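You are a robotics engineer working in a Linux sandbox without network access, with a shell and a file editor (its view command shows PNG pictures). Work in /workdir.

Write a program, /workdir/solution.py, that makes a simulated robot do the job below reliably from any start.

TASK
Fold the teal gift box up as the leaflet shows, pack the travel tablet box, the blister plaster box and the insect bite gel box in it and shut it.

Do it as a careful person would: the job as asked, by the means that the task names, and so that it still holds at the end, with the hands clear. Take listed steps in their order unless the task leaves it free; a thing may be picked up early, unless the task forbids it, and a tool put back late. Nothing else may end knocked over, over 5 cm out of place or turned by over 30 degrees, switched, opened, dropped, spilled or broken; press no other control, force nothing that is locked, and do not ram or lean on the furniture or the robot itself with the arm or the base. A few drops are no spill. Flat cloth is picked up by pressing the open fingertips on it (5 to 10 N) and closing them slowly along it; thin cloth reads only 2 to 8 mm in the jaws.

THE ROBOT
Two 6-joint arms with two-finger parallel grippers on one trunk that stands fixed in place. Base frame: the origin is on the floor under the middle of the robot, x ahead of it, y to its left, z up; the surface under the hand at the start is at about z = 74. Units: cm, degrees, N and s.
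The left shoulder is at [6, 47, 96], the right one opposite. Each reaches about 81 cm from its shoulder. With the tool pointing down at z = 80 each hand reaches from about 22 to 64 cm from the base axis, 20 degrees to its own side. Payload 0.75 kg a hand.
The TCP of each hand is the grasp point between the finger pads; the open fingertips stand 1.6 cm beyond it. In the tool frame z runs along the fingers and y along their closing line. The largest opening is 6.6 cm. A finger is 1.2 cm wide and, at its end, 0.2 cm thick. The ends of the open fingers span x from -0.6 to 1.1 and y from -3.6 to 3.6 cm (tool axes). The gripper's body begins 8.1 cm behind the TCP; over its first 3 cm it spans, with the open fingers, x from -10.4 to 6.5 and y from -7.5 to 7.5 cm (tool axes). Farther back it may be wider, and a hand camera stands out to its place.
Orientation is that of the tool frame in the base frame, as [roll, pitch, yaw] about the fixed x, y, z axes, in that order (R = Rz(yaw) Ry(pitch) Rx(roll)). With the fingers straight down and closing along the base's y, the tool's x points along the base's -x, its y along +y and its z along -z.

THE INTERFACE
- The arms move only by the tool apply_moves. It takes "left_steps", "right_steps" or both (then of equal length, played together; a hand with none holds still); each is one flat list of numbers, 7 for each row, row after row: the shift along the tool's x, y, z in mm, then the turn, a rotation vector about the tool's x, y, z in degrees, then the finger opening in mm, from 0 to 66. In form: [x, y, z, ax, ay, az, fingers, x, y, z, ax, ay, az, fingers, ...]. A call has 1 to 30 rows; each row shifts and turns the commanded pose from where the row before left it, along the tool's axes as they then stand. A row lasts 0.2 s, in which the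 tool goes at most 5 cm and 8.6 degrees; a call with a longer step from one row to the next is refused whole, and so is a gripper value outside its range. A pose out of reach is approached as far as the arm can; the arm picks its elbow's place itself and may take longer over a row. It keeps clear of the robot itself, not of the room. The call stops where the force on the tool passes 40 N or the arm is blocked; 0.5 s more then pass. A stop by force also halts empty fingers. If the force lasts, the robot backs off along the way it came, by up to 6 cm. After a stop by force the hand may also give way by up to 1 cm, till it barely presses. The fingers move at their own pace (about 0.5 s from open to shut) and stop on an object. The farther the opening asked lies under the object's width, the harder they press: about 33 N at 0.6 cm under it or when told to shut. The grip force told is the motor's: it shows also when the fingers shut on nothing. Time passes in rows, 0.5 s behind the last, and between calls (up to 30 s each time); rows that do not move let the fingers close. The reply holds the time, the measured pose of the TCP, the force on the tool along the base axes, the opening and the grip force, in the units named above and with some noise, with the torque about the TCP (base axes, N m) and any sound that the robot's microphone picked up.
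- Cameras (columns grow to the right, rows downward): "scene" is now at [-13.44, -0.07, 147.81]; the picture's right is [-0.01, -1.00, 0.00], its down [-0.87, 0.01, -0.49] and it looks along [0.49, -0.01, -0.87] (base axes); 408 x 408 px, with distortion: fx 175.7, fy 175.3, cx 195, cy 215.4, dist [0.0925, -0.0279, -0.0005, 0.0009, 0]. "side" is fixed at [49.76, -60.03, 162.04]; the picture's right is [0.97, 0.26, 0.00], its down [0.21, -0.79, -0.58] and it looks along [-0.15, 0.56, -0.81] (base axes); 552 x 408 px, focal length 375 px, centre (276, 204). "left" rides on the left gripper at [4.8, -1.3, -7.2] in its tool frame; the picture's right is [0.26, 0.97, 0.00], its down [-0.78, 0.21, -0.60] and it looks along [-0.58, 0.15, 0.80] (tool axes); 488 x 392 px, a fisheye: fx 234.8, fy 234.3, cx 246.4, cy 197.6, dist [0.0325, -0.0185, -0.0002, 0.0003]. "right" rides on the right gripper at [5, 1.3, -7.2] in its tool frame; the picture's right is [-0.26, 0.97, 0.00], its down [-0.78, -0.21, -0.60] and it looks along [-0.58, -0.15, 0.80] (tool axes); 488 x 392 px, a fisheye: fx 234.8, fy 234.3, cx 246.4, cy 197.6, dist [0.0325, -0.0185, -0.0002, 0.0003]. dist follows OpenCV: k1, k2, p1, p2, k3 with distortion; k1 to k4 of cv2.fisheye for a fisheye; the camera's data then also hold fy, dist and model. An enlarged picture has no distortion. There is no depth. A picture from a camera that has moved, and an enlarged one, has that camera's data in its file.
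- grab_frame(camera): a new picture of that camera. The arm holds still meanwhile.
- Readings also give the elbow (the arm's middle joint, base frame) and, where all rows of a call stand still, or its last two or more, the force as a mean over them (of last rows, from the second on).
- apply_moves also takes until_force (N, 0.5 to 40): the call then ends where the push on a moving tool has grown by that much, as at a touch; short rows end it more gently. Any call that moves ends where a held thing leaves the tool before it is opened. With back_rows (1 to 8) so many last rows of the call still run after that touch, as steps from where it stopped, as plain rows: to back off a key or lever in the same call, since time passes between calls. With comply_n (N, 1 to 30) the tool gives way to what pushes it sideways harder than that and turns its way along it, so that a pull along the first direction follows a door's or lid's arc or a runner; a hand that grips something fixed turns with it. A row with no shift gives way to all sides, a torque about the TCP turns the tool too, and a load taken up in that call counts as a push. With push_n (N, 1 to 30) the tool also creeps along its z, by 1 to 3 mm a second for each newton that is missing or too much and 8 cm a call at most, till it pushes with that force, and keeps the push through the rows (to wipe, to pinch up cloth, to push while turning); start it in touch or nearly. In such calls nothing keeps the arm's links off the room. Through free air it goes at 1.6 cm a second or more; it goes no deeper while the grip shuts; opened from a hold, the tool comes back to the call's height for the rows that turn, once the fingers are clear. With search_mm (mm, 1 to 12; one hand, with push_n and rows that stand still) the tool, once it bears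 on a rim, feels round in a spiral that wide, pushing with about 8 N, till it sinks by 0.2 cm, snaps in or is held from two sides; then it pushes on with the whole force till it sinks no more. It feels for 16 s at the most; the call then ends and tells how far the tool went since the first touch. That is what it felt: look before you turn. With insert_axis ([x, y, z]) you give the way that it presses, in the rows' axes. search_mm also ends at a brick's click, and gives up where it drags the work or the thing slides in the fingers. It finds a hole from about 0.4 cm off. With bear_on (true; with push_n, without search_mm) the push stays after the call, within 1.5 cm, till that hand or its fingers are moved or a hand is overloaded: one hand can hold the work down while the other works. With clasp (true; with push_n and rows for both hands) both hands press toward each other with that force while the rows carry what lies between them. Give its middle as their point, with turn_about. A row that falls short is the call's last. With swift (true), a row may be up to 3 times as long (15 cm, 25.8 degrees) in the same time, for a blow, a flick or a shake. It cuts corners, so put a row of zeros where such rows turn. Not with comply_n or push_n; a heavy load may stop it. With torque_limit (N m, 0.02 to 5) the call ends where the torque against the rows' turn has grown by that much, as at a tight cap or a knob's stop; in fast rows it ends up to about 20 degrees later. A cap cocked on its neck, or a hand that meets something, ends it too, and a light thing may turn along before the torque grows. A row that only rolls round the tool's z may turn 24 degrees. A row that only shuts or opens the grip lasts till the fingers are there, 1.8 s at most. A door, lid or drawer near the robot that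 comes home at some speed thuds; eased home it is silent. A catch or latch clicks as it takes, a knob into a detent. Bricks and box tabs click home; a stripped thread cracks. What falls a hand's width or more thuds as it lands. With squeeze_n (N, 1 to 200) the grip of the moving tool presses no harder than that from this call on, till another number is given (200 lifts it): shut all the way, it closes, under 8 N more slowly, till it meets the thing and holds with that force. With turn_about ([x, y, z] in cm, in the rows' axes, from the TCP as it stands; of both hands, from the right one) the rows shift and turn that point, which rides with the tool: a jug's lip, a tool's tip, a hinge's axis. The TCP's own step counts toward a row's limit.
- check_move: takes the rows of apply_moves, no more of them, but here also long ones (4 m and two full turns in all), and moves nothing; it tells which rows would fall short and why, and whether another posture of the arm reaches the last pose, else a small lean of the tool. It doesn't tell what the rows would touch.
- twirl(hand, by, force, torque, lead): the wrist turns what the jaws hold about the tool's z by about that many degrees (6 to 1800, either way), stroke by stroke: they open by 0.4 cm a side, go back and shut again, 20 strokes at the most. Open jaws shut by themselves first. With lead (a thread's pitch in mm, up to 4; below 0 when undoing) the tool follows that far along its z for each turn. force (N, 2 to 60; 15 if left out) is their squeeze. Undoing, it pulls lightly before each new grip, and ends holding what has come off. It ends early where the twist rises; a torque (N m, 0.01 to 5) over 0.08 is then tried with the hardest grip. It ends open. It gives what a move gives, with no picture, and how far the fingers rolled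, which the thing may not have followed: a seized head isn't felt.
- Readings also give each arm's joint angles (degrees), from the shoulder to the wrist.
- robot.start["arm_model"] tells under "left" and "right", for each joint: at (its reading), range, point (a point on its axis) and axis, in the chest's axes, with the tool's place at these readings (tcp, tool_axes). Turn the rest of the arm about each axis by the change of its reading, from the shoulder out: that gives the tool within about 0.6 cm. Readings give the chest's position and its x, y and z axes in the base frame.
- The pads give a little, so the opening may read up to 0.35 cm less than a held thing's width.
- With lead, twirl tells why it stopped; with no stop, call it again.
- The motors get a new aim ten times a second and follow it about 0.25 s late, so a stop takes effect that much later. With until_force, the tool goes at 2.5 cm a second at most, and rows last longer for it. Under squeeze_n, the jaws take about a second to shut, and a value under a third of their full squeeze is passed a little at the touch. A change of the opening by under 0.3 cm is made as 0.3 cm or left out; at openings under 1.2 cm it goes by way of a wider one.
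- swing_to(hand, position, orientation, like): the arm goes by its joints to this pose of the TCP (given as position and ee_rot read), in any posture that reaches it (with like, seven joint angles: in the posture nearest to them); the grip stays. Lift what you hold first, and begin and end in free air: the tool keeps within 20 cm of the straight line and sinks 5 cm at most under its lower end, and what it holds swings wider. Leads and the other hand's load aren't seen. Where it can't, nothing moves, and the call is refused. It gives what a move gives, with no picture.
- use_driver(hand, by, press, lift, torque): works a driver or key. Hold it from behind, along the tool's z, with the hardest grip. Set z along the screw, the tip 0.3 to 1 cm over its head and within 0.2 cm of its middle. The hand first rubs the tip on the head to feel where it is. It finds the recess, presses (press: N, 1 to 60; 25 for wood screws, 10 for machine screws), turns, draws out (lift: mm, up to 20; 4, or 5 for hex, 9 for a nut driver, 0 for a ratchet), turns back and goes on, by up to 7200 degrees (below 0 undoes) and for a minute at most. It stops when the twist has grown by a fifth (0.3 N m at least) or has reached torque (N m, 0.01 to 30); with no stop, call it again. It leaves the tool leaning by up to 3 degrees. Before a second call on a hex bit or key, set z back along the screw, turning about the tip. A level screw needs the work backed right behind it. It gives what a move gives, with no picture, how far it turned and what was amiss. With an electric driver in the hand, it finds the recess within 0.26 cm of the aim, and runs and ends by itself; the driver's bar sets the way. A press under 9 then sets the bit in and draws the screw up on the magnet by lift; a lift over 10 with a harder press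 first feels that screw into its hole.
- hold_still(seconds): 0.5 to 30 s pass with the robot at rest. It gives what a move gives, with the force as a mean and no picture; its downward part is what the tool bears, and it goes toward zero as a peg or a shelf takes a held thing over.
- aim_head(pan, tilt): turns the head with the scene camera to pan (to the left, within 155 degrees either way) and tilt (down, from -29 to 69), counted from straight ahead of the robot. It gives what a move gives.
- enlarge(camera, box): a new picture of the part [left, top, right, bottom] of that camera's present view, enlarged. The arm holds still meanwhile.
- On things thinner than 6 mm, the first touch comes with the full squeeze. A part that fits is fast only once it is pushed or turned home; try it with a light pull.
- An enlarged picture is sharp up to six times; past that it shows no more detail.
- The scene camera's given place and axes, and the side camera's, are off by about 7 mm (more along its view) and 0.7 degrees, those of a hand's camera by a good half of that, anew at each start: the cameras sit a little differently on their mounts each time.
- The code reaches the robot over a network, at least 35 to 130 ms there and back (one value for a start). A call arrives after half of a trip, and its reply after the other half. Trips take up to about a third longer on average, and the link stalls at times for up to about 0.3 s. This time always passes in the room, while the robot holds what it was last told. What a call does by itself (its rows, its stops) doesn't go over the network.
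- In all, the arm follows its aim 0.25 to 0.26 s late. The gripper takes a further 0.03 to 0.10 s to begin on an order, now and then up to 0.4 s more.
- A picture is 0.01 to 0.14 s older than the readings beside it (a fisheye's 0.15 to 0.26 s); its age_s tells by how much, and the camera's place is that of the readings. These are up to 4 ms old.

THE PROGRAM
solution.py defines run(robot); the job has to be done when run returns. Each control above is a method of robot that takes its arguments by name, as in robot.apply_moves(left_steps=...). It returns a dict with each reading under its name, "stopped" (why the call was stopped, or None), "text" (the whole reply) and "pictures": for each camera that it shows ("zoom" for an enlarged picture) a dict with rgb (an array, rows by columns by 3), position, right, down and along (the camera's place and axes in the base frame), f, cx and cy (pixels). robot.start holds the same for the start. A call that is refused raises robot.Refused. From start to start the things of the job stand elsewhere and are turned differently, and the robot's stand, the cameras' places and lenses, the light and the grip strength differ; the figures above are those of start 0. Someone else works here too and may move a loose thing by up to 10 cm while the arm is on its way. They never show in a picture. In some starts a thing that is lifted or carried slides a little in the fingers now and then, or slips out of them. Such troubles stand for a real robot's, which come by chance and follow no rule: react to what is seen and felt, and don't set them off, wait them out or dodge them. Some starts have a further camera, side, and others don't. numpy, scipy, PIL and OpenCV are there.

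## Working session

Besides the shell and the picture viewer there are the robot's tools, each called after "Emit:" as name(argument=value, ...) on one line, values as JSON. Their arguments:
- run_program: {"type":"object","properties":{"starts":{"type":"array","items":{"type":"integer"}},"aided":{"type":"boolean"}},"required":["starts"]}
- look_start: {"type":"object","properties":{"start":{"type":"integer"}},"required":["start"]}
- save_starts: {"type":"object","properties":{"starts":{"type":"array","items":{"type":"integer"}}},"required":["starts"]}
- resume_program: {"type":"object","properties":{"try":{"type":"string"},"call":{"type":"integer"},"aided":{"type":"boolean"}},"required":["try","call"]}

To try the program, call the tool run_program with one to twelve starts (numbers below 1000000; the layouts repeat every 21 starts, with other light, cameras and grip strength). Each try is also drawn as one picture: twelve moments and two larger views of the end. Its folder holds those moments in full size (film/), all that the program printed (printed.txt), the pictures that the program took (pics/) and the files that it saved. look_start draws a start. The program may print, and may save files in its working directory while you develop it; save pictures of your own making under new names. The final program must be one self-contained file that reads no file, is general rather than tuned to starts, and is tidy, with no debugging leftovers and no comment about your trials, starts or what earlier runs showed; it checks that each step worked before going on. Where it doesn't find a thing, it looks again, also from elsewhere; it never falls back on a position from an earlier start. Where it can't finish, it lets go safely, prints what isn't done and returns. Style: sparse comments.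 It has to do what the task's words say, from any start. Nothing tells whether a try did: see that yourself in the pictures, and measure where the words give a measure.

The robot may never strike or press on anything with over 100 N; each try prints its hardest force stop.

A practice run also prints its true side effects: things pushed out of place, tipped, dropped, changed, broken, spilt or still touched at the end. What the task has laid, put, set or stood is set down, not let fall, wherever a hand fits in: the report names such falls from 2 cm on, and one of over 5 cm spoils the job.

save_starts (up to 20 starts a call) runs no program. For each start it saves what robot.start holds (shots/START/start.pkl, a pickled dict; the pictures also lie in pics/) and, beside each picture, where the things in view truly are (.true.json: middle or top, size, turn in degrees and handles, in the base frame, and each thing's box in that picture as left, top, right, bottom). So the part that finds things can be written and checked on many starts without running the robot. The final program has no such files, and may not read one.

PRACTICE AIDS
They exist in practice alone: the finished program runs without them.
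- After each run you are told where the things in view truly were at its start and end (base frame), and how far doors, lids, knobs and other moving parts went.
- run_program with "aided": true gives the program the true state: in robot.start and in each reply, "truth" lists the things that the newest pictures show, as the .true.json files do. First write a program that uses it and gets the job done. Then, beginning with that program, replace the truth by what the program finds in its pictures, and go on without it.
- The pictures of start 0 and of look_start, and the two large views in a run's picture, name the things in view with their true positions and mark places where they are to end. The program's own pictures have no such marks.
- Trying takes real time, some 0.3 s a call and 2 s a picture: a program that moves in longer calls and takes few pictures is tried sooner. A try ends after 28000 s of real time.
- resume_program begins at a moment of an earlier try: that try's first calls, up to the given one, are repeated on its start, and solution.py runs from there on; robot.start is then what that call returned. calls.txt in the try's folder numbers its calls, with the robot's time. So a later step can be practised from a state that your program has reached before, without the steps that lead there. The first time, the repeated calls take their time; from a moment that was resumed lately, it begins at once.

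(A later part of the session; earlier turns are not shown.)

```bash
cd /workdir && ls dev && wc -l dev/*.py
```

```text
a_base.py
an1.py
an2.py
an3.py
an4.py
an5.py
an6.py
b_arm.py
build.py
c_see.py
d_fold.py
d_job0.py
e1.py
e2.py
exp1.py
fit0.py
h1.py
h2.py
h3.py
h4.py
h5.py
harness.py
kin.py
off.py
x_dbg.py
   59 dev/a_base.py
   38 dev/an1.py
   29 dev/an2.py
   37 dev/an3.py
   18 dev/an4.py
   12 dev/an5.py
   16 dev/an6.py
  254 dev/b_arm.py
    3 dev/build.py
  139 dev/c_see.py
  262 dev/d_fold.py
   25 dev/d_job0.py
   54 dev/e1.py
    5 dev/e2.py
   38 dev/exp1.py
   56 dev/fit0.py
   16 dev/h1.py
   12 dev/h2.py
   34 dev/h3.py
    6 dev/h4.py
   10 dev/h5.py
   67 dev/harness.py
   30 dev/kin.py
    6 dev/off.py
   90 dev/x_dbg.py
 1316 total
```

```bash
cd /workdir && cat dev/a_base.py dev/b_arm.py
```

```text
"""Folds the teal gift box, packs the three cartons and shuts it.  Units: cm, degrees, N."""
import re

import cv2
import numpy as np
from scipy.ndimage import map_coordinates
from scipy.optimize import least_squares
from scipy.spatial.transform import Rotation

TABLE = 74.0
CARD = 0.3
X, Y, Z = np.eye(3)


class Failed(Exception):
    pass


class Stopped(Failed):
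    pass


def vec(*values):
    return np.array(values, float)


def unit(v):
    v = np.asarray(v, float)
    return v / np.linalg.norm(v, axis=-1, keepdims=True)


def sin(a):
    return np.sin(np.radians(a))


def cos(a):
    return np.cos(np.radians(a))


def atan2(y, x):
    return np.degrees(np.arctan2(y, x))


def wrap(a):
    return (a + 180) % 360 - 180


def rot(v):
    return cv2.Rodrigues(np.radians(np.asarray(v, float)))[0]


def rotvec(R):
    return Rotation.from_matrix(R).as_rotvec(degrees=True)


def tool_frame(z, x):
    z = unit(z)
    x = unit(x - z * (z @ x))
    return np.column_stack([x, np.cross(z, x), z])
# ---------------------------------------------------------------- arms

JOINTS = [0, 1, 3, 4, 5, 6]
LOW = vec(-170, -100, 5, -170, -100, -170)
HIGH = vec(170, 69.5, 175, 170, 122, 170)
TIP = vec(0.55, 0, 1.6)
SAG = vec(0.2, 0.183, 0.18, 0.7, 0.4, 0.7)
FRICTION = vec(0.13, 0.5, 0.5, 0.22, 0.24, 0.2)
LOAD_FRICTION = vec(0, 0.09, 0, 0, 0, 0)


class Chain:
    """Kinematics of one arm; err holds joint zeros (6), shoulder shift (3), tilt (2) and link lengths (3)."""

    def __init__(self, shoulder, err=np.zeros(14)):
        self.sign = -np.sign(shoulder[1])
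        self.zero = err[:6]
        self.origin = shoulder + err[6:9]
        self.base = rot([err[9], err[10], 0])
        self.upper = vec(5.955, 0, 30 + err[11])
        self.fore, self.hand = 30 + err[12], 19.97 + err[13]

    def links(self, q):
        q = q + self.zero
        R, p, axes, points = self.base, self.origin, [], []
        for angle, axis, step in zip(q, [Z * self.sign, Y, Y, Z * self.sign, Y, Z * self.sign],
                                     [0 * Z, self.upper, 0 * Z, self.fore * Z, 0 * Z, self.hand * Z]):
            axes.append(R @ axis)
            points.append(p)
            R = R @ rot(axis * angle)
            p = p + R @ step
        return p, R, np.array(axes), np.array(points)

    def pose(self, q):
        return self.links(q)[:2]

    def joints(self, p, R, near=None):
        w = self.base.T @ (p - R[:, 2] * self.hand - self.origin)
        upper, reach = np.linalg.norm(self.upper), np.linalg.norm(w)
        c = (reach ** 2 - upper ** 2 - self.fore ** 2) / (2 * upper * self.fore)
        if abs(c) > 1:
            return None
        bend, offset = np.degrees(np.arccos(c)), atan2(self.upper[0], self.upper[2])
        waist = atan2(w[1], w[0])
        lift = atan2(np.hypot(w[0], w[1]), w[2]) - atan2(self.fore * sin(bend), upper + self.fore * c) - offset
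        M = (self.base @ rot(Z * waist) @ rot(Y * (lift + bend + offset))).T @ R
        q = vec(waist * self.sign, lift, bend + offset, atan2(M[1, 2], M[0, 2]) * self.sign,
                atan2(np.hypot(M[0, 2], M[1, 2]), M[2, 2]), atan2(M[2, 1], -M[2, 0]) * self.sign) - self.zero
        if near is not None:
            q = near + wrap(q - near)
        return q

    def load(self, q, force=(0, 0, 0)):
        """Joint torques (N m) from the arm's weight and from pressing with that force."""
        p, R, axes, P = self.links(q)
        masses = [(1, 0.79, P[1] + 0.68 * (P[2] - P[1])), (2, 0.73, P[2] + 0.62 * (P[4] - P[2])),
                  (4, 0.115, P[4] + 4.7 * R[:, 2]), (5, 0.6, p - 10 * R[:, 2] - 0.8 * R[:, 0])]
        torque = np.cross(axes, p + R @ TIP - P) @ np.asarray(force) * -0.01
        for link, mass, centre in masses:
            torque[:link + 1] += (np.cross(axes, centre - P)[:, 2] * -0.0981 * mass)[:link + 1]
        return torque


class Pose:
    """The point midway between the fingertips, the tool's axes, the opening and the force to press with."""

    def __init__(self, tip, R, width, force=(0, 0, 0)):
        self.tip, self.R, self.width, self.force = np.asarray(tip, float), R, width, np.asarray(force, float)

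    def moved(self, shift=(0, 0, 0), width=None, force=None):
        return Pose(self.tip + shift, self.R, self.width if width is None else width,
                    self.force if force is None else force)

    def blend(self, other, t):
        return Pose(self.tip + t * (other.tip - self.tip), self.R @ rot(t * rotvec(self.R.T @ other.R)),
                    self.width + t * (other.width - self.width), self.force + t * (other.force - self.force))


class Arm:
    """Turns true fingertip poses into commands that allow for the sag and friction of the joints."""

    def __init__(self, name, start):
        self.name = name
        self.shoulder = np.array(start['arm_model'][name]['point'][1]) + np.round(start['chest position'])
        self.nominal = self.true = Chain(self.shoulder)
        self.mount = np.zeros(6)
        self.trim = {1: np.zeros(6), -1: np.zeros(6)}
        self.read(start)
        self.command = self.q.copy()
        self.aim = self.pose()

    def read(self, reply):
        n = self.name
        self.reading = (np.array(reply[n + '_position']),
                        Rotation.from_euler('xyz', reply[n + '_ee_rot'], degrees=True).as_matrix())
        self.q = np.array(reply[n + '_joint angles'])[JOINTS]
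        fine = self.nominal.joints(*self.reading, near=self.q)
        if fine is not None and np.abs(fine - self.q).max() < 0.3:
            self.q = np.clip(fine, self.q - 0.05, self.q + 0.05)
        self.width = reply[n + '_width']
        self.force = np.array(reply[n + '_contact_force'])

    def pose(self):
        p, R = self.true.pose(self.q)
        return Pose(p + R @ TIP, R, self.width)

    def solve(self, pose, near=None):
        return self.true.joints(pose.tip - pose.R @ TIP, pose.R, near)

    def reaches(self, pose, margin=0.0):
        q = self.solve(pose)
        return q is not None and bool(np.all(q > LOW + margin) and np.all(q < HIGH - margin) and q[4] > 8)

    def commands(self, poses):
        """Joint commands for a run of poses, and the way in which each joint last moves."""
        at, out, way = self.q, [], np.zeros(6)
        for pose in poses:
            q = self.solve(pose, at)
            if q is None or np.any(q < LOW - 3) or np.any(q > HIGH + 3):
                raise Failed('a pose is out of reach of the %s arm' % self.name)
            torque = self.nominal.load(q, pose.force)
            way = np.where(np.abs(q - at) > 0.02, np.sign(q - at), way)
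            band = FRICTION + LOAD_FRICTION * np.abs(torque)
            trim = np.where(way > 0, self.trim[1], np.where(way < 0, self.trim[-1], (self.trim[1] + self.trim[-1]) / 2))
            out.append(np.clip(q - SAG * torque + way * band + trim, LOW - 4, HIGH + vec(4, 0.4, 2, 4, 3, 4)))
            at = np.where(np.abs(q - at) > 0.02, q, at)
        return out, way, q

    def row(self, before, after, width):
        (p, R), (p1, R1) = self.nominal.pose(before), self.nominal.pose(after)
        return vec(*(10 * R.T @ (p1 - p)), *rotvec(R.T @ R1), 10 * np.clip(width, 0, 6.6))

    def learn(self, way, wanted, before):
        for sign in (1, -1):
            moved = (way == sign) & (sign * (self.q - before) > 0.15)
            self.trim[sign] = np.clip(self.trim[sign] + 0.5 * moved * (wanted - self.q), -0.7, 0.7)


class Rig:
    """Both arms and the cameras."""

    def __init__(self, robot):
        self.robot = robot
        self.arms = {n: Arm(n, robot.start) for n in ('left', 'right')}
        self.last = robot.start

    def take(self, reply):
        self.last = reply
        for arm in self.arms.values():
            if arm.name + '_position' in reply:
                arm.read(reply)
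        return reply

    def swing(self, arm, pose):
        q = arm.solve(pose)
        q = q - SAG * arm.nominal.load(q)
        p, R = arm.nominal.pose(q)
        angles = Rotation.from_matrix(R).as_euler('xyz', degrees=True)
        self.take(self.robot.swing_to(hand=arm.name, position=p.tolist(), orientation=angles.tolist(),
                                      like=np.insert(q, 2, 0).tolist()))
        arm.command, arm.aim = q, pose.moved(width=arm.aim.width)

    def move(self, paths, step=2.0, learn=False, **options):
        """Plays lists of poses (one list an arm, all of one length), at most `step` cm a row."""
        runs = {arm: [] for arm in paths}
        at = {arm: arm.aim for arm in paths}
        for goals in zip(*paths.values()):
            goals = dict(zip(paths, goals))
            size = max(max(np.linalg.norm(g.tip - at[a].tip), np.linalg.norm(rotvec(at[a].R.T @ g.R)) / 2.5,
                           np.linalg.norm(g.force - at[a].force) / 10)
                       for a, g in goals.items())
            count = max(1, int(np.ceil(size / step)))
            for arm, goal in goals.items():
                runs[arm] += [at[arm].blend(goal, (i + 1) / count) for i in range(count)]
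            at = goals
        if step > 0.6:
            for arm, run in runs.items():
                end, prior = run[-1], ([arm.aim] + run)[-2]
                run[-1:] = [prior.blend(end, t) for t in (0.7, 0.93, 1)]
        plans = {arm: arm.commands(run) for arm, run in runs.items()}
        before = {arm: arm.q for arm in paths}
        self.play({arm: [(q, p.width) for q, p in zip(plans[arm][0], runs[arm])] for arm in paths}, options)
        for arm, (_, way, wanted) in plans.items():
            arm.aim = at[arm]
            if learn:
                arm.learn(way, wanted, before[arm])

    def play(self, queue, options):
        """Sends joint commands as rows, halving those that are too long."""
        while any(queue.values()):
            rows, i = {arm: [] for arm in queue}, 0
            while i < min(30, len(next(iter(queue.values())))):
                last = {arm: todo[i - 1][0] if i else arm.command for arm, todo in queue.items()}
                row = {arm: arm.row(last[arm], *todo[i]) for arm, todo in queue.items()}
                if any(np.linalg.norm(r[:3]) > 48 or np.linalg.norm(r[3:6]) > 8.3 for r in row.values()):
                    for arm, todo in queue.items():
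                        todo.insert(i, ((last[arm] + todo[i][0]) / 2, todo[i][1]))
                    continue
                for arm in queue:
                    rows[arm] += row[arm].tolist()
                i += 1
            stopped = self.take(self.robot.apply_moves(**{a.name + '_steps': r for a, r in rows.items()},
                                                       **options))['stopped']
            if stopped:
                self.recover(queue, stopped, i)
                continue
            for arm, todo in queue.items():
                arm.command = todo[i - 1][0]
                del todo[:i]

    def recover(self, queue, reason, sent):
        """A stop relaxes both arms: the idle one presses again, and a slip in the jaws does not end the move."""
        idle = {a: [(a.command, a.aim.width)] * 2 for a in self.arms.values() if a not in queue and a.aim.force.any()}
        for arm in self.arms.values():
            arm.command = arm.q - SAG * arm.nominal.load(arm.q) + (arm.trim[1] + arm.trim[-1]) / 2
        self.play(idle, {})
        if 'left the tool' not in reason:
            for arm in queue:
                arm.aim = arm.pose()
            raise Stopped(reason)
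        row = re.search(r'row (\d+)', reason)
        for todo in queue.values():
            del todo[:min(int(row[1]) - 1 if row else sent, len(todo) - 1)]

    def travel(self, *goals):
        """Goes by the joints through free air to (arm, pose) goals."""
        paths = {}
        for arm, goal in goals:
            start, end = arm.solve(arm.aim, arm.q), arm.solve(goal)
            if end is None:
                raise Failed('a pose is out of reach of the %s arm' % arm.name)
            paths[arm] = []
            for t in np.linspace(0, 1, 7)[1:-1]:
                p, R = arm.true.pose((arm.q if start is None else start) * (1 - t) + end * t)
                pose = arm.aim.blend(goal, t)
                bent = Pose(p + R @ TIP, R, pose.width)
                bent = bent.moved(Z * max(0, pose.tip[2] - bent.tip[2]))
                paths[arm].append(bent if arm.reaches(bent) else Pose(p + R @ TIP, R, pose.width))
            paths[arm].append(goal)
        self.move(paths, 2.8, learn=True)

    def go(self, arm, *poses, step=2.0, learn=False, **options):
        self.move({arm: list(poses)}, step, learn, **options)

    def settle(self, *arms, tolerance=0.12):
        """Corrects what is left between aim and reading; for hands in free air."""
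        for _ in range(3):
            off = [a for a in arms if np.linalg.norm(a.pose().tip - a.aim.tip) > tolerance]
            if not off:
                break
            self.move({a: [a.aim] * 2 for a in off}, 0.5, learn=True)

    def look(self, camera):
        return self.take(self.robot.grab_frame(camera=camera))['pictures'][camera]
```

```bash
cd /workdir && cat dev/d_fold.py
```

```text
# ---------------------------------------------------------------- the box

class Box:
    """The base's frame: u toward the robot, v toward the lid, so mirrored when the lid lies to the left."""

    def __init__(self, centre, yaw):
        self.c, self.yaw = vec(centre[0], centre[1], TABLE), yaw
        self.flip = 1 if cos(yaw) < 0 else -1
        self.A = rot(Z * yaw) @ np.diag([self.flip, 1, 1])

    def at(self, *p):
        return self.c + self.A @ vec(*p)

    def dir(self, *p):
        return self.A @ vec(*p)


class Crease:
    """Tool poses in the plane across a crease: points are (outward, up), a positive tilt leans over the box."""

    def __init__(self, box, origin, out, along, lean, camera):
        self.origin, self.out, self.along = box.at(*origin, 0), box.dir(*out, 0), box.dir(*along, 0)
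        self.lean, self.camera = np.broadcast_to(lean, 2), camera

    def pose(self, point, tilt, width, finger, force=(0, 0)):
        lean = np.interp(tilt, [0, 32], self.lean)
        across = self.out * cos(tilt) + Z * sin(tilt)
        down = self.out * sin(tilt) - Z * cos(tilt)
        R = tool_frame(down * cos(lean) - self.along * sin(lean), self.along * self.camera)
        tip = (self.origin + self.out * point[0] + Z * point[1] - finger * across * (width / 2 + 0.07)
               - down * 0.49 * abs(sin(lean)))
        return Pose(tip, R, width, self.out * force[0] + Z * force[1])


def polar(radius, angle):
    return vec(radius * cos(angle), radius * sin(angle))


def on_wall(wall, roll, radius):
    """A point on the inner wall's back, seen from the front crease."""
    return (polar(4.8, wall) + polar(0.7, wall + np.clip(roll - 22, 0, 90)) + polar(radius, wall + roll)
            + polar(0.2, wall + roll - 90) + [0, 0.15])


def leaning(arm, tip, tilt, width=0.0):
    radial = unit((tip - arm.shoulder) * [1, 1, 0])
    return Pose(tip + Z * 0.49 * sin(tilt), tool_frame(radial * sin(tilt) - Z * cos(tilt), -radial), width)


def reaching(arm, tip, width=0.0, margin=6):
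    """The most upright pose in which the arm reaches that point with ease, or None."""
    for tilt in range(5, 46, 5):
        pose = leaning(arm, tip, tilt, width)
        if arm.reaches(pose, margin):
            return pose


class Folder:
    """The steps that move the card."""

    def clear(self, *arms, height=11):
        self.rig.move({a: [a.aim.moved(force=0 * Z),
                           a.aim.moved(Z * max(0, TABLE + height - a.aim.tip[2]), force=0 * Z)] for a in arms})

    def park(self, *arms):
        self.clear(*arms)
        self.rig.travel(*[(a, a.park) for a in arms])

    def approach(self, arm, pose, height=11, above=1.2):
        self.clear(arm, height=height)
        high = pose.moved(Z * (TABLE + height - pose.tip[2]), force=0 * Z)
        for _ in range(8):
            if not arm.reaches(high, 2):
                high = high.moved(0.5 * unit((arm.shoulder - high.tip) * [1, 1, 0]))
        self.rig.travel((arm, high))
        self.rig.go(arm, pose.moved(Z * above, force=0 * Z), learn=True)
        self.rig.settle(arm)

    def drag(self, goal):
        """Presses on the flat blank and slides it, with both hands where it has to turn."""
        rig, start = self.rig, self.box
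        stages = [Box(start.c + t * (goal.c - start.c), start.yaw + t * wrap(goal.yaw - start.yaw))
                  for t in np.linspace(0, 1, 6)]

        def track(arm, u, v):
            points = [box.at(u, v, CARD) for box in stages]
            tilts = [reaching(arm, p) for p in points]
            if min(p[0] for p in points) > self.edge + 2.5 and all(tilts):
                tilt = max(np.degrees(np.arccos(-p.R[2, 2])) for p in tilts)
                return [leaning(arm, p, tilt) for p in points]

        def first(arm, spots):
            return next(filter(None, (track(arm, *spot) for spot in spots)), None)

        tracks = {self.front: first(self.front, [(u, v) for v in (-10, -5) for u in (0, 5, -5)]),
                  self.back: first(self.back, [(u, v) for v in (19, 23, 15) for u in (0, 5, -5)])}
        if not all(tracks.values()):
            stages = [Box(box.c + t * X * 2, start.yaw) for t, box in zip(np.linspace(0, 1, 6), stages)]
            arm = min(tracks, key=lambda a: np.linalg.norm(a.shoulder - start.c))
            tracks = {arm: first(arm, [(u, v) for v in (3, -3) for u in (0, -5)])}
            if not tracks[arm]:
                raise Failed('the blank is out of reach')
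        rig.travel(*[(a, t[0].moved(6 * Z)) for a, t in tracks.items()])
        rig.move({a: [t[0].moved(Z)] for a, t in tracks.items()}, learn=True)
        rig.move({a: [t[0], t[0].moved(force=-11 * Z)] for a, t in tracks.items()}, 0.4)
        rig.move({a: [p.moved(force=-11 * Z + 4 * unit(p.tip - q.tip + 1e-6)) for q, p in zip(t, t[1:])]
                  for a, t in tracks.items()}, 0.8)
        rig.move({a: [a.pose().moved(force=-4 * Z), a.pose().moved(Z)] for a in tracks}, 0.5)
        self.park(*tracks)

    def hold(self, arm, v, lean=42, u=0):
        side = 1 if arm is self.back else -1
        R = tool_frame(self.box.dir(0, -side * sin(lean), -cos(lean)), self.box.dir(1, 0, 0))
        pose = Pose(self.box.at(u, v, CARD + 0.1), R, 0)
        self.approach(arm, pose)
        self.rig.go(arm, pose, pose.moved(force=-27 * Z), step=0.6)

    def slide(self, arm, centre):
        """Moves the box along with the hand that holds it."""
        shift = vec(*centre, TABLE) - self.box.c
        force = -12 * Z + 4 * unit(shift)
        self.rig.go(arm, arm.aim.moved(force=force), arm.aim.moved(shift, force=force),
                    arm.aim.moved(shift, force=-22 * Z), step=0.8)
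        self.box = Box(centre, self.box.yaw)

    def prise(self, arm, crease, length, top=26, squeeze=11, press=28, inward=4):
        """Bends a flat panel up a little: one tip presses inside the crease, the other squeezes the edge and lifts it."""
        rig = self.rig
        inset = min(6.6 - length, 2.0)
        width = length + inset - 0.07

        def lifted(angle):
            span = polar(length, angle) + [inset, -0.27]
            pose = crease.pose((-inset, CARD - 0.05), atan2(span[1], span[0]), np.linalg.norm(span) - 0.07, -1,
                               (-inward, -press))
            return pose.moved(shift, width=length - 2)

        down = crease.pose((length + 0.7, 0), -3.5, width, 1)
        touch = crease.pose((length, 0), -3.5, width, 1, (-5, -7))
        self.approach(arm, down)
        rig.go(arm, down, down.moved(force=-7 * Z), touch, touch, step=0.4)
        self.note('touch', arm, crease)
        shift = arm.pose().tip - touch.tip
        rig.go(arm, lifted(0).moved(width=width), step=0.7)
        self.note('press', arm, crease)
        rig.go(arm, lifted(0), lifted(1), lifted(3), lifted(5), lifted(top / 2), lifted(top), step=0.8, squeeze_n=squeeze)
        self.note('prised', arm, crease)
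        held = arm.width > length - 0.7
        loose = arm.pose().moved(width=arm.width + 0.3)
        rig.go(arm, loose.moved(force=-press * Z), loose.moved(0.3 * Z), loose.moved(Z + 0.5 * crease.out),
               step=0.9, squeeze_n=200)
        return held

    def push(self, arm, crease, length, top, force=14, width=6.0):
        """Swings a panel that stands a little up over to that angle with the outer finger."""
        rig, grip = self.rig, length * 0.62

        def arc(angle, force):
            if angle < 75:
                depth = np.interp(angle, [6, 20, 40, 75], [length * sin(6) + 0.1, 0.8, 1.2, length - grip])
                point = polar(length, angle) - polar(depth, 75)
            else:
                point = polar(grip, angle) + polar(0.15, angle - 90)
            return crease.pose(point + [0, 0.12], np.interp(angle, [90, 150], [-8, -3]), width, 1,
                               polar(force, max(angle, 55) + 90))

        beside = crease.pose((length + 0.6, 0), -8, width, 1)
        rig.go(arm, crease.pose((length + 1.0, 2.2), -8, width, 1), beside.moved(0.5 * Z))
        rig.go(arm, beside, beside.moved(force=-4 * Z), arc(6, 0).moved(force=-3 * Z - 7 * crease.out), step=0.4)
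        rig.go(arm, *[arc(a, 7) for a in (10, 20, 30)], step=0.5)
        rig.go(arm, *[arc(a, np.interp(a, [30, 60, 140, 175], [7, 6, 9, force])) for a in np.linspace(38, top, 14)],
               step=0.7)
        self.note('pushed', arm, crease)
        rig.go(arm, *[arc(a, 0).moved(Z * (top - a) / 30) for a in np.linspace(top, 65, 5)], step=1.2)

    def side_crease(self, side, v, lean):
        return Crease(self.box, (8.65 * side, v), (side, 0), (0, 1), lean, -1)

    def fold_ear(self, arm, side, end, wall=84, top=155):
        """Sweeps an ear round with one fingertip, low down so as not to tip the side over."""
        box = self.box
        R = tool_frame(box.dir(0, -end * sin(22), -cos(22)), box.dir(0, -end, 0))

        def arc(angle, lift=0.0):
            height = np.interp(angle, [60, 135], [1.5, 3.3])
            gap = np.interp(angle, [-40, 0, 45, 90, 135, 170], [0.5, 0.15, 0.45, 0.6, 0.85, 0.85])
            width = np.interp(angle, [-50, 0], [5.2, 3.0])
            along, inward = polar(4.0, angle) + polar(gap, angle - 90)
            u = 8.65 + (height + (angle > 100)) * cos(wall) - inward - width / 2 - 0.07
            return Pose(box.at(side * u, end * (7.3 + along), height + 0.2 + lift), R, width)

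        self.approach(arm, arc(-50), above=0.3)
        self.rig.go(arm, *[arc(a) for a in np.linspace(-50, top, 15)], step=0.8)
        self.note('ear', arm)
        self.rig.go(arm, *[arc(a, (top - a) / 40) for a in np.linspace(top, 95, 4)], step=1.2)

    def nudge(self, arm, side, v):
        """Sets a side upright again."""
        crease = Crease(self.box, (8.65 * side, v), (side, 0), (0, 1), -25, 1)
        beside = crease.pose((2.4, 3.6), 8, 4.5, 1)
        self.approach(arm, beside, above=0.3)
        self.rig.go(arm, beside, crease.pose((-0.1, 3.6), 8, 4.5, 1, (-3, 0)), step=0.5)
        self.note('nudge', arm, crease)
        self.rig.go(arm, crease.pose((1.0, 3.6), 8, 4.5, 1), step=0.3)

    def front_crease(self, v=-7.65):
        return Crease(self.box, (0, v), (0, -1), (1, 0), 4, 1)

    def roll_front(self, arm):
        """Raises the front wall with the inner finger, curls the inner wall over and squeezes it home."""
        rig, crease = self.rig, self.front_crease()

        def under(wall, roll, depth, force):
            point = on_wall(wall, roll, 4.5) - polar(depth, 78) - [0.15, 0]
            return crease.pose(point, -38, 0, -1, polar(force, 150))

        def behind(wall, roll, radius, width, force):
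            return crease.pose(on_wall(wall, roll, radius), -38, width, -1, polar(force, wall + roll + 95))

        def astride(roll):
            inner = on_wall(91, roll, np.interp(roll, [100, 150], [2.2, 3.8]))
            span = vec(0.15, np.interp(roll, [100, 120, 150], [3.4, 2.7, 1.85])) - inner
            return crease.pose(inner, atan2(span[1], span[0]), np.linalg.norm(span) - 0.14, -1, (0, -7))

        def pinch(tilt, width, force):
            return crease.pose((0.15, 1.75), tilt, width, 1, (0, -force)).moved(width=0)

        start = crease.pose((10.8, 0.3), -38, 0, -1)
        self.approach(arm, start, above=0.6)
        rig.go(arm, start, under(0, 10, 0.6, 0), under(0, 10, 0.6, 3), step=0.3)
        rig.go(arm, under(5, 22, 0.7, 3), under(15, 33, 1.0, 3), under(28, 45, 1.4, 3), step=0.6)
        self.note('edge', arm)
        rig.go(arm, behind(50, 38, 2.9, 3, 3), behind(70, 32, 2.4, 6.2, 3), behind(90, 28, 2.1, 6.2, 4),
               behind(92, 50, 2.0, 6.2, 8), behind(92, 70, 2.0, 6.2, 10), behind(92, 90, 2.1, 5.6, 11), step=0.7)
        self.note('raised', arm)
        rig.go(arm, *[astride(roll) for roll in (105, 120, 135, 150)], step=0.4)
        self.note('tuck', arm, crease)
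        for tilt, width in ((2, 2.0), (-3, 1.4), (-8, 1.0)):
            rig.go(arm, pinch(tilt, width, 2), step=0.4, squeeze_n=200)
            self.note('lift', arm, crease)
        for tilt, force in ((0, 10), (7, 22)):
            rig.go(arm, pinch(tilt, 1.0, force), step=0.4)
            self.note('seat', arm, crease)
        rig.go(arm, arm.aim.moved(width=3.0, force=0 * Z))
        self.note('open', arm)

    def wing_crease(self, side, v, lean):
        return Crease(self.box, (8.2 * side, v), (side, 0), (0, 1), lean, -1)

    def flap_crease(self, u=0):
        return Crease(self.box, (u, 26.77), (0, 1), (1, 0), 0, 1)

    def grip_front(self, arm):
        pose = self.front_crease().pose((-0.35, 2.6), 0, 4.0, 0)
        self.approach(arm, pose, above=0.3)
        self.rig.go(arm, pose, pose.moved(width=0), pose.moved(width=0), pose.moved(width=0, force=-10 * Z), step=0.5)

    def carry(self, arm, goal):
        """Slides the box by the wall in the jaws."""
        start, turn = arm.aim, rot(Z * wrap(goal.yaw - self.box.yaw))
        self.rig.go(arm, start.moved(force=0 * Z), Pose(goal.c + turn @ (start.tip - self.box.c), turn @ start.R, 0), step=1.2)
        self.box = goal
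```

```bash
cd /workdir && cat dev/c_see.py dev/x_dbg.py dev/d_job0.py dev/e2.py dev/build.py
```

```text
# ---------------------------------------------------------------- cameras

class View:
    """A picture with its camera's pose."""

    def __init__(self, picture):
        self.pic = picture
        self.rgb = picture['rgb'].astype(np.float32)
        u, _, v = np.linalg.svd(np.column_stack([picture['right'], picture['down'], picture['along']]))
        self.p, self.R = np.array(picture['position'], float), u @ v

    def project(self, points, p=None, R=None):
        pic = self.pic
        x, y, z = ((points - (self.p if p is None else p)) @ (self.R if R is None else R)).T
        k = pic.get('dist')
        if pic.get('model') == 'fisheye':
            r = np.hypot(x, y) + 1e-9
            t = np.minimum(np.arctan2(r, z), 1.45)
            s = t * (1 + t * t * (k[0] + t * t * (k[1] + t * t * (k[2] + t * t * k[3])))) / r
            u, v = x * s, y * s
        else:
            u, v = x / np.maximum(z, 0.1), y / np.maximum(z, 0.1)
            if k is not None:
                r2 = np.minimum(u * u + v * v, 3.0)
                s = 1 + r2 * (k[0] + r2 * (k[1] + r2 * k[4]))
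                u, v = (u * s + 2 * k[2] * u * v + k[3] * (r2 + 2 * u * u),
                        v * s + k[2] * (r2 + 2 * v * v) + 2 * k[3] * u * v)
        return np.stack([pic['cx'] - 0.5 + pic['f'] * u, pic['cy'] - 0.5 + pic.get('fy', pic['f']) * v], -1)

    def sample(self, image, points):
        uv = self.project(points.reshape(-1, 3)).astype(np.float32).reshape(points.shape[:-1] + (2,))
        return cv2.remap(image, uv[..., 0], uv[..., 1], cv2.INTER_LINEAR)


RIM = [[(0, -17.65), (4.55, -17.65)], [(4.7, -17.92), (6.5, -17.92)], [(6.65, -17.63), (8.15, -17.63), (8.35, -13.15)],
       [(8.9, -13.15), (12.2, -13.15), (13.22, -11.2), (13.22, -7.3)], [(13.45, -7.3), (13.45, 7.3)],
       [(13.3, 7.3), (13.3, 10.8), (12.25, 12.7), (8.9, 12.7)],
       [(11.0, 15.1), (12.3, 17.4), (12.3, 24.4), (8.4, 25.9)], [(7.8, 26.9), (6.6, 30.7), (0, 30.7)]]


def flat_rim():
    points, normals = [], []
    for line in RIM:
        for a, b in zip(np.array(line, float), np.array(line[1:], float)):
            length, d = np.linalg.norm(b - a), unit(b - a)
            for t in np.linspace(0.3, length - 0.3, int(length / 0.5)):
                for s in (1, -1):
                    points.append([s * (a[0] + d[0] * t), a[1] + d[1] * t, 0.15])
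                    normals.append([s * d[1], -d[0], 0])
    return np.array(points), np.array(normals)


def fit_flat(view, points, normals, reach=30):
    """The camera pose that lays the blank's rim on its teal edges, and that pose's information matrix."""
    rgb = view.rgb
    total = rgb.sum(2) + 1
    teal = cv2.GaussianBlur((rgb[..., 1] - rgb[..., 0]) / 255, (0, 0), 0.7)
    inner = (((rgb[..., 1] - rgb[..., 0]) / total > 0.08) & (total > 100)).astype(np.float32)
    outer = ((rgb[..., 0] >= rgb[..., 1] * 0.93) & (total > 270)).astype(np.float32)
    p, R = view.p.copy(), view.R.copy()
    prior = np.diag([1, 1, 1, 0.1, 0.1, 0.1])
    for span in [s for s in (30, 30, 20, 12, 8, 5, 3, 3) if s <= reach]:
        uv = view.project(points, p, R)
        along = unit(view.project(points + 0.05 * np.cross(Z, normals), p, R) - uv + 1e-9)
        n = view.project(points + 0.05 * normals, p, R) - uv
        n = unit(n - along * (n * along).sum(1)[:, None] + 1e-9)
        s = np.arange(-span - 3, span + 3.01, 0.5)
        line = uv[:, None] + n[:, None] * s[None, :, None]
        T, I, O = (map_coordinates(a, [line[..., 1], line[..., 0]], order=1) for a in (teal, inner, outer))
        drop = T[:, 5:-7] - T[:, 7:-5]
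        score = drop * (I[:, :-12] > 0.9) * (O[:, 12:] > 0.9)
        i, k = np.arange(len(uv)), np.clip(score.argmax(1), 1, score.shape[1] - 2)
        a, b, c = drop[i, k - 1], drop[i, k], drop[i, k + 1]
        ok = (score[i, k] > 0.015) & (b >= a) & (b >= c) & (unit(points - p) @ R[:, 2] > 0.2)
        if ok.sum() < 40:
            return None
        seen = (uv + n * (s[6:-6][k] + 0.25 * (a - c) / np.minimum(a - 2 * b + c, -1e-6))[:, None])[ok]
        sigma = max(span / 5, 0.5)
        for _ in range(3):
            def miss(x):
                return ((view.project(points[ok], p + x[:3], rot(x[3:]) @ R) - seen) * n[ok]).sum(1)
            r = miss(np.zeros(6))
            J = np.array([(miss(0.01 * e) - r) / 0.01 for e in np.eye(6)]).T
            w = 1 / (sigma ** 2 + r ** 2)
            info = J.T @ (J * w[:, None])
            x = -np.linalg.solve(info + prior, J.T @ (w * r) + prior @ np.r_[p - view.p, rotvec(R @ view.R.T)])
            p, R = p + x[:3], rot(x[3:]) @ R
    if np.median(np.abs(r)) > 0.7:
        return None
    return p, R, info


def camera_in_tool(view, reading):
    return reading[1].T @ (view.p - reading[0]), reading[1].T @ view.R


def fingertip_rays(view, reading, width):
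    """Camera-frame rays to the outer corner of each fingertip, with that corner's place in the tool frame."""
    p, R = reading
    found = []
    for side in (-1, 1):
        corner = vec(1.03, side * (width / 2 + 0.12), 1.6)
        x, y = np.meshgrid(np.arange(-1.5, 2.8, 0.02), corner[1] + np.arange(-1.5, 1.5, 0.02))
        grey = view.sample(view.rgb.max(2), np.stack([x, y, np.full_like(x, 1.6)], -1) @ R.T + p)
        dark, bright = np.percentile(grey, 8), np.percentile(grey[:, -40:], 5)
        if bright < 1.8 * dark:
            continue
        _, labels, stats, _ = cv2.connectedComponentsWithStats((grey < (dark + bright) / 2).astype(np.uint8))
        finger = labels == 1 + stats[1:, 4].argmax()
        end = finger & (x > x[finger].max() - 0.05)
        seen = vec(x[finger].max(), y[end].mean(), 1.6)
        if np.linalg.norm(seen - corner) < 1.3:
            found.append((unit(view.R.T @ (R @ seen + p - view.p)), corner))
    return found


ARM_SPREAD = vec(1, 1, 1, 3, 2, 3, 0.4, 0.4, 0.4, 0.3, 0.3, 0.15, 0.15, 0.1, 0.4, 0.4, 0.4, 0.4, 0.4, 0.4)


def calibrate(arm, shots, tips):
    """Fits the arm's errors to camera poses found from the blank; returns the misfit at the fingertips."""
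    floor = np.diag(vec(0.08, 0.08, 0.08, 0.3, 0.3, 0.3) ** 2)
    weights = [np.linalg.cholesky(np.linalg.inv(4 * np.linalg.inv(info + 1e-3 * np.eye(6)) + floor)).T
               for *_, info in shots]

    def misses(x):
        chain, out = Chain(arm.shoulder, x[:14]), []
        for q, (cp, cR), p, R, _ in shots:
            tp, tR = chain.pose(q)
            out.append(np.r_[tp + tR @ (cp + x[14:17]) - p, rotvec(tR @ rot(x[17:]) @ cR @ R.T)])
        return out

    def residuals(x):
        rays = [(unit(corner - cp - x[14:17]) - rot(x[17:]) @ cR @ ray) / 0.004 for ray, corner, (cp, cR) in tips]
        return np.concatenate([w @ m for w, m in zip(weights, misses(x))] + rays + [x / ARM_SPREAD])

    x = least_squares(residuals, np.zeros(20), loss='soft_l1', f_scale=2, x_scale=ARM_SPREAD, max_nfev=25).x
    arm.true, arm.mount, arm.errors = Chain(arm.shoulder, x[:14]), x[14:], x
    return np.array(misses(x))
# ---- debugging helpers
import pickle, os, traceback
np.set_printoptions(precision=2, suppress=True, linewidth=200)
SHORT = {'back wall':'BW','lid':'LID','left back ear':'lbe','right back ear':'rbe','left front ear':'lfe','right front ear':'rfe','left lid wing':'lw','right lid wing':'rw','left side':'LS','right side':'RS','inner wall':'IW','wall top':'WT','front wall':'FW','lid flap':'FL'}
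SNAPS = []
def truth(rig):
    return {t['name']: t for t in rig.last.get('truth') or []}
def true_box(rig):
    T = truth(rig); b = T['teal gift box']; c = np.array(b['centre']); c[2] = TABLE
    return c, b['yaw']
def fine_box(rig):
    T = truth(rig); c, yaw = true_box(rig)
    spots = {'right side': (8.65, 0), 'left side': (-8.65, 0), 'front wall': (0, -7.65), 'back wall': (0, 7.65)}
    A = angles(rig)
    if abs(A.get('FW', 9)) < 2: spots['wall top'] = (0, -12.45)
    if abs(A.get('BW', 9)) < 2: spots['lid'] = (0, 12.45)
    if abs(A.get('BW', 9)) < 2 and abs(A.get('LID', 9)) < 2: spots['lid flap'] = (0, 26.77)
    P = [((0, 0), c[:2])] + [(p, T['teal gift box ' + n]['pivot'][:2]) for n, p in spots.items() if 'teal gift box ' + n in T]
    a, b = (np.array([complex(*x[i]) for x in P]) for i in (0, 1))
    if len(P) < 3: return c, yaw
    r = ((b - b.mean()) * np.conj(a - a.mean())).sum(); r /= abs(r); m = b.mean() - r * a.mean()
    return vec(m.real, m.imag, TABLE), np.degrees(np.angle(r))
def angles(rig):
    return {SHORT[n[14:]]: t['now'] for n, t in truth(rig).items() if 'now' in t}
def say(rig, tag, *arms, only=None):
    T = truth(rig); b = T.get('teal gift box')
    s = ' '.join(f'{k}={v:.0f}' for k, v in sorted(angles(rig).items()) if abs(v) > 0.7 and (only is None or k in only))
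    e = ' '.join(f'{a.name[0]}err={a.pose().tip - a.aim.tip} F={a.force.round()} w={a.width}' for a in arms)
    snd = [l for l in rig.last['text'].split('\n') if 'sound' in l or 'click' in l or 'hear' in l]
    print(f"{tag:8s}", (*b['centre'], b['yaw'], b['tilt']) if b else '', s, e, *snd)
def snap(rig, tag, point, half=14, camera='side'):
    pics = rig.robot.start['pictures'] if not hasattr(rig, 'pics0') else rig.pics0
    v = View(pics[camera]); uv = v.project(np.array([point]))[0]
    r = half * v.pic['f'] / np.linalg.norm(point - v.p); h, w = v.rgb.shape[:2]
    box = [int(max(0, uv[0] - r * w / h)), int(max(0, uv[1] - r)), int(min(w, uv[0] + r * w / h)), int(min(h, uv[1] + r))]
    keep(tag, rig.take(rig.robot.enlarge(camera=camera, box=box))['pictures']['zoom']['rgb'])
def keep(tag, rgb):
    im = cv2.resize(np.ascontiguousarray(rgb[..., ::-1]).astype(np.uint8), (400, 320), interpolation=cv2.INTER_AREA)
    im = (255 * (im / 255.) ** 0.8).astype(np.uint8)
    cv2.putText(im, tag, (4, 16), 0, 0.55, (0, 0, 255), 2); SNAPS.append(im)
    for s in range((len(SNAPS) - 1) // 12, (len(SNAPS) - 1) // 12 + 1):
        ims = SNAPS[s * 12:s * 12 + 12]; ims = ims + [im * 0] * (-len(ims) % 4)
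        cv2.imwrite(f'sheet{s}.png', np.vstack([np.hstack(ims[i:i + 4]) for i in range(0, len(ims), 4)]))
class Counter:
    def __init__(s, robot): s.r = robot; s.n = 0; s.start = robot.start; s.Refused = robot.Refused
    def __getattr__(s, k):
        f = getattr(s.r, k)
        def g(**a):
            out = f(**a); s.n += 1; return out
        return g
def save(name, job):
    rb = job.rig.robot; job.rig.robot = None; job.rig.pics0 = getattr(job.rig, 'pics0', rb.start['pictures'])
    import copyreg
    def plain(o):
        if isinstance(o, dict): return {k: plain(v) for k, v in o.items()}
        if isinstance(o, list): return [plain(v) for v in o]
        if type(o).__name__ in ('Job', 'Rig', 'Arm', 'Chain', 'Pose', 'Box', 'Item', 'View'):
            if id(o) in seen: return ('__ref__', id(o))
            seen.add(id(o)); return ('__obj__', type(o).__name__, id(o), plain(o.__dict__))
        return o
    seen = set(); pickle.dump((plain(job), rb.n), open(name + '.pkl', 'wb')); job.rig.robot = rb
    print('CHECKPOINT', name, 'call', rb.n)
def load(path, robot):
    objs = {}
    def build(o):
        if isinstance(o, dict): return {k: build(v) for k, v in o.items()}
        if isinstance(o, list): return [build(v) for v in o]
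        if isinstance(o, tuple) and len(o) and isinstance(o[0], str) and o[0] == '__ref__': return objs[o[1]]
        if isinstance(o, tuple) and len(o) and isinstance(o[0], str) and o[0] == '__obj__':
            x = objs[o[2]] = object.__new__(globals()[o[1]]); x.__dict__.update(build(o[3])); return x
        return o
    d, n = pickle.load(open('/workdir/runs/' + path + '.pkl', 'rb')); job = build(d)
    job.rig.robot = Counter(robot); job.rig.robot.n = n; job.rig.take(robot.start)
    return job
def tips(job, arm, crease):
    b = Box(*fine_box(job.rig)); p = arm.pose(); A = b.A @ job.box.A.T; o = A @ crease.out; y = p.R[:, 1] * np.sign(p.R[:, 1] @ o) * (p.width / 2 + 0.07)
    low = p.R[:, 0] * 0.49 * -np.sign(p.R[2, 0]); r = []
    for s in (-1, 1):
        q = p.tip + low + s * y - (b.c + A @ (crease.origin - job.box.c)); r.append(f'({q @ o:.2f},{q[2]:.2f})')
    return ''.join(r) + f' w={p.width} g={job.rig.last[arm.name + "_gripper_force"]:.0f}'
def brief(job, tag, arm=None, crease=None):
    rig = job.rig; now = angles(rig); old = getattr(job, 'old', {}); job.old = {**old, **now}
    s = ' '.join(f'{k}={v:.0f}' for k, v in sorted(now.items()) if abs(v - old.get(k, 0)) > 0.6)
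    if 'teal gift box' in truth(rig):
        c, yaw = fine_box(rig); d = job.box.A.T @ (c - job.box.c); t = truth(rig)['teal gift box']['tilt']
        s += f' box[{d[0]:.1f} {d[1]:.1f} {wrap(yaw - job.box.yaw):.1f}]' + (f' tilt {t}' if t else '')
        if crease: s += ' ' + tips(job, arm, crease)
    if arm: s += f' F={arm.force.round().astype(int)}' + ('' if crease else f' e={job.box.A.T @ (arm.pose().tip - arm.aim.tip)}')
    snd = [l for l in rig.last['text'].split('\n') if 'sound' in l or 'click' in l or 'hear' in l]
    print(f'{tag:8s}', s, *snd)
class Job(Folder):
    def __init__(s, robot):
        s.rig = Rig(robot); s.edge = 30
    def note(s, tag, *a): brief(s, tag, *a)
    def locate(s):
        s.box = Box(*fine_box(s.rig)); return s.box
    def setup(s):
        rig = s.rig; box = s.locate()
        s.front, s.back = (rig.arms['left'], rig.arms['right'])[::box.flip]
        P, N = flat_rim(); P = P @ box.A.T + box.c; N = N @ box.A.T
        for arm in rig.arms.values():
            sg = np.sign(arm.shoulder[1]); arm.park = Pose(vec(36, 33 * sg, 93), tool_frame(-Z, -X), 6.6)
            rig.swing(arm, arm.park)
        for arm in rig.arms.values():
            sg = np.sign(arm.shoulder[1]); shots, tips = [], []
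            for dx, dy, h, tx, ty, turn in [(0, 10, 16, 0, 15, 0), (-6, 8, 10, 15, 0, -60), (2, 6, 9, 0, 35, -100), (2, 2, 10, 20, 40, -40), (-4, 0, 9, 10, 25, 50), (0, 8, 12, -5, 10, 90)]:
                z = unit([np.tan(np.radians(tx)), -sg * np.tan(np.radians(ty)), -1])
                pose = Pose(box.c + vec(dx, sg * dy, h), tool_frame(z, rot(Z * turn * sg) @ -X), 6.6)
                while not arm.reaches(pose, 3): pose = pose.moved(unit((arm.shoulder - pose.tip) * [1, 1, 0]))
                rig.go(arm, pose, step=2.5, learn=True); e0 = arm.pose().tip - pose.tip
                v = View(rig.look(arm.name)); ct = camera_in_tool(v, arm.reading); f = fit_flat(v, P, N)
                tips += [(*x, ct) for x in fingertip_rays(v, arm.reading, arm.width)]
                if f: shots.append((arm.q, ct, *f))
            m = calibrate(arm, shots, tips); print(arm.errors, np.abs(m).mean(0), len(shots), len(tips))
            arm.aim = arm.pose(); rig.travel((arm, arm.park))
def run(robot):
    job = load('039_start7/front', robot); rig = job.rig; F, B = job.front, job.back
    try: job.roll_front(F)
    except Stopped as e: print(e)
    job.clear(F); job.note('rest'); job.locate(); save('rolled', job); print(angles(rig))
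import sys
parts=sys.argv[1:]
open('/workdir/solution.py','w').write('\n\n'.join(open(f'/workdir/dev/{p}.py').read() for p in parts))
```

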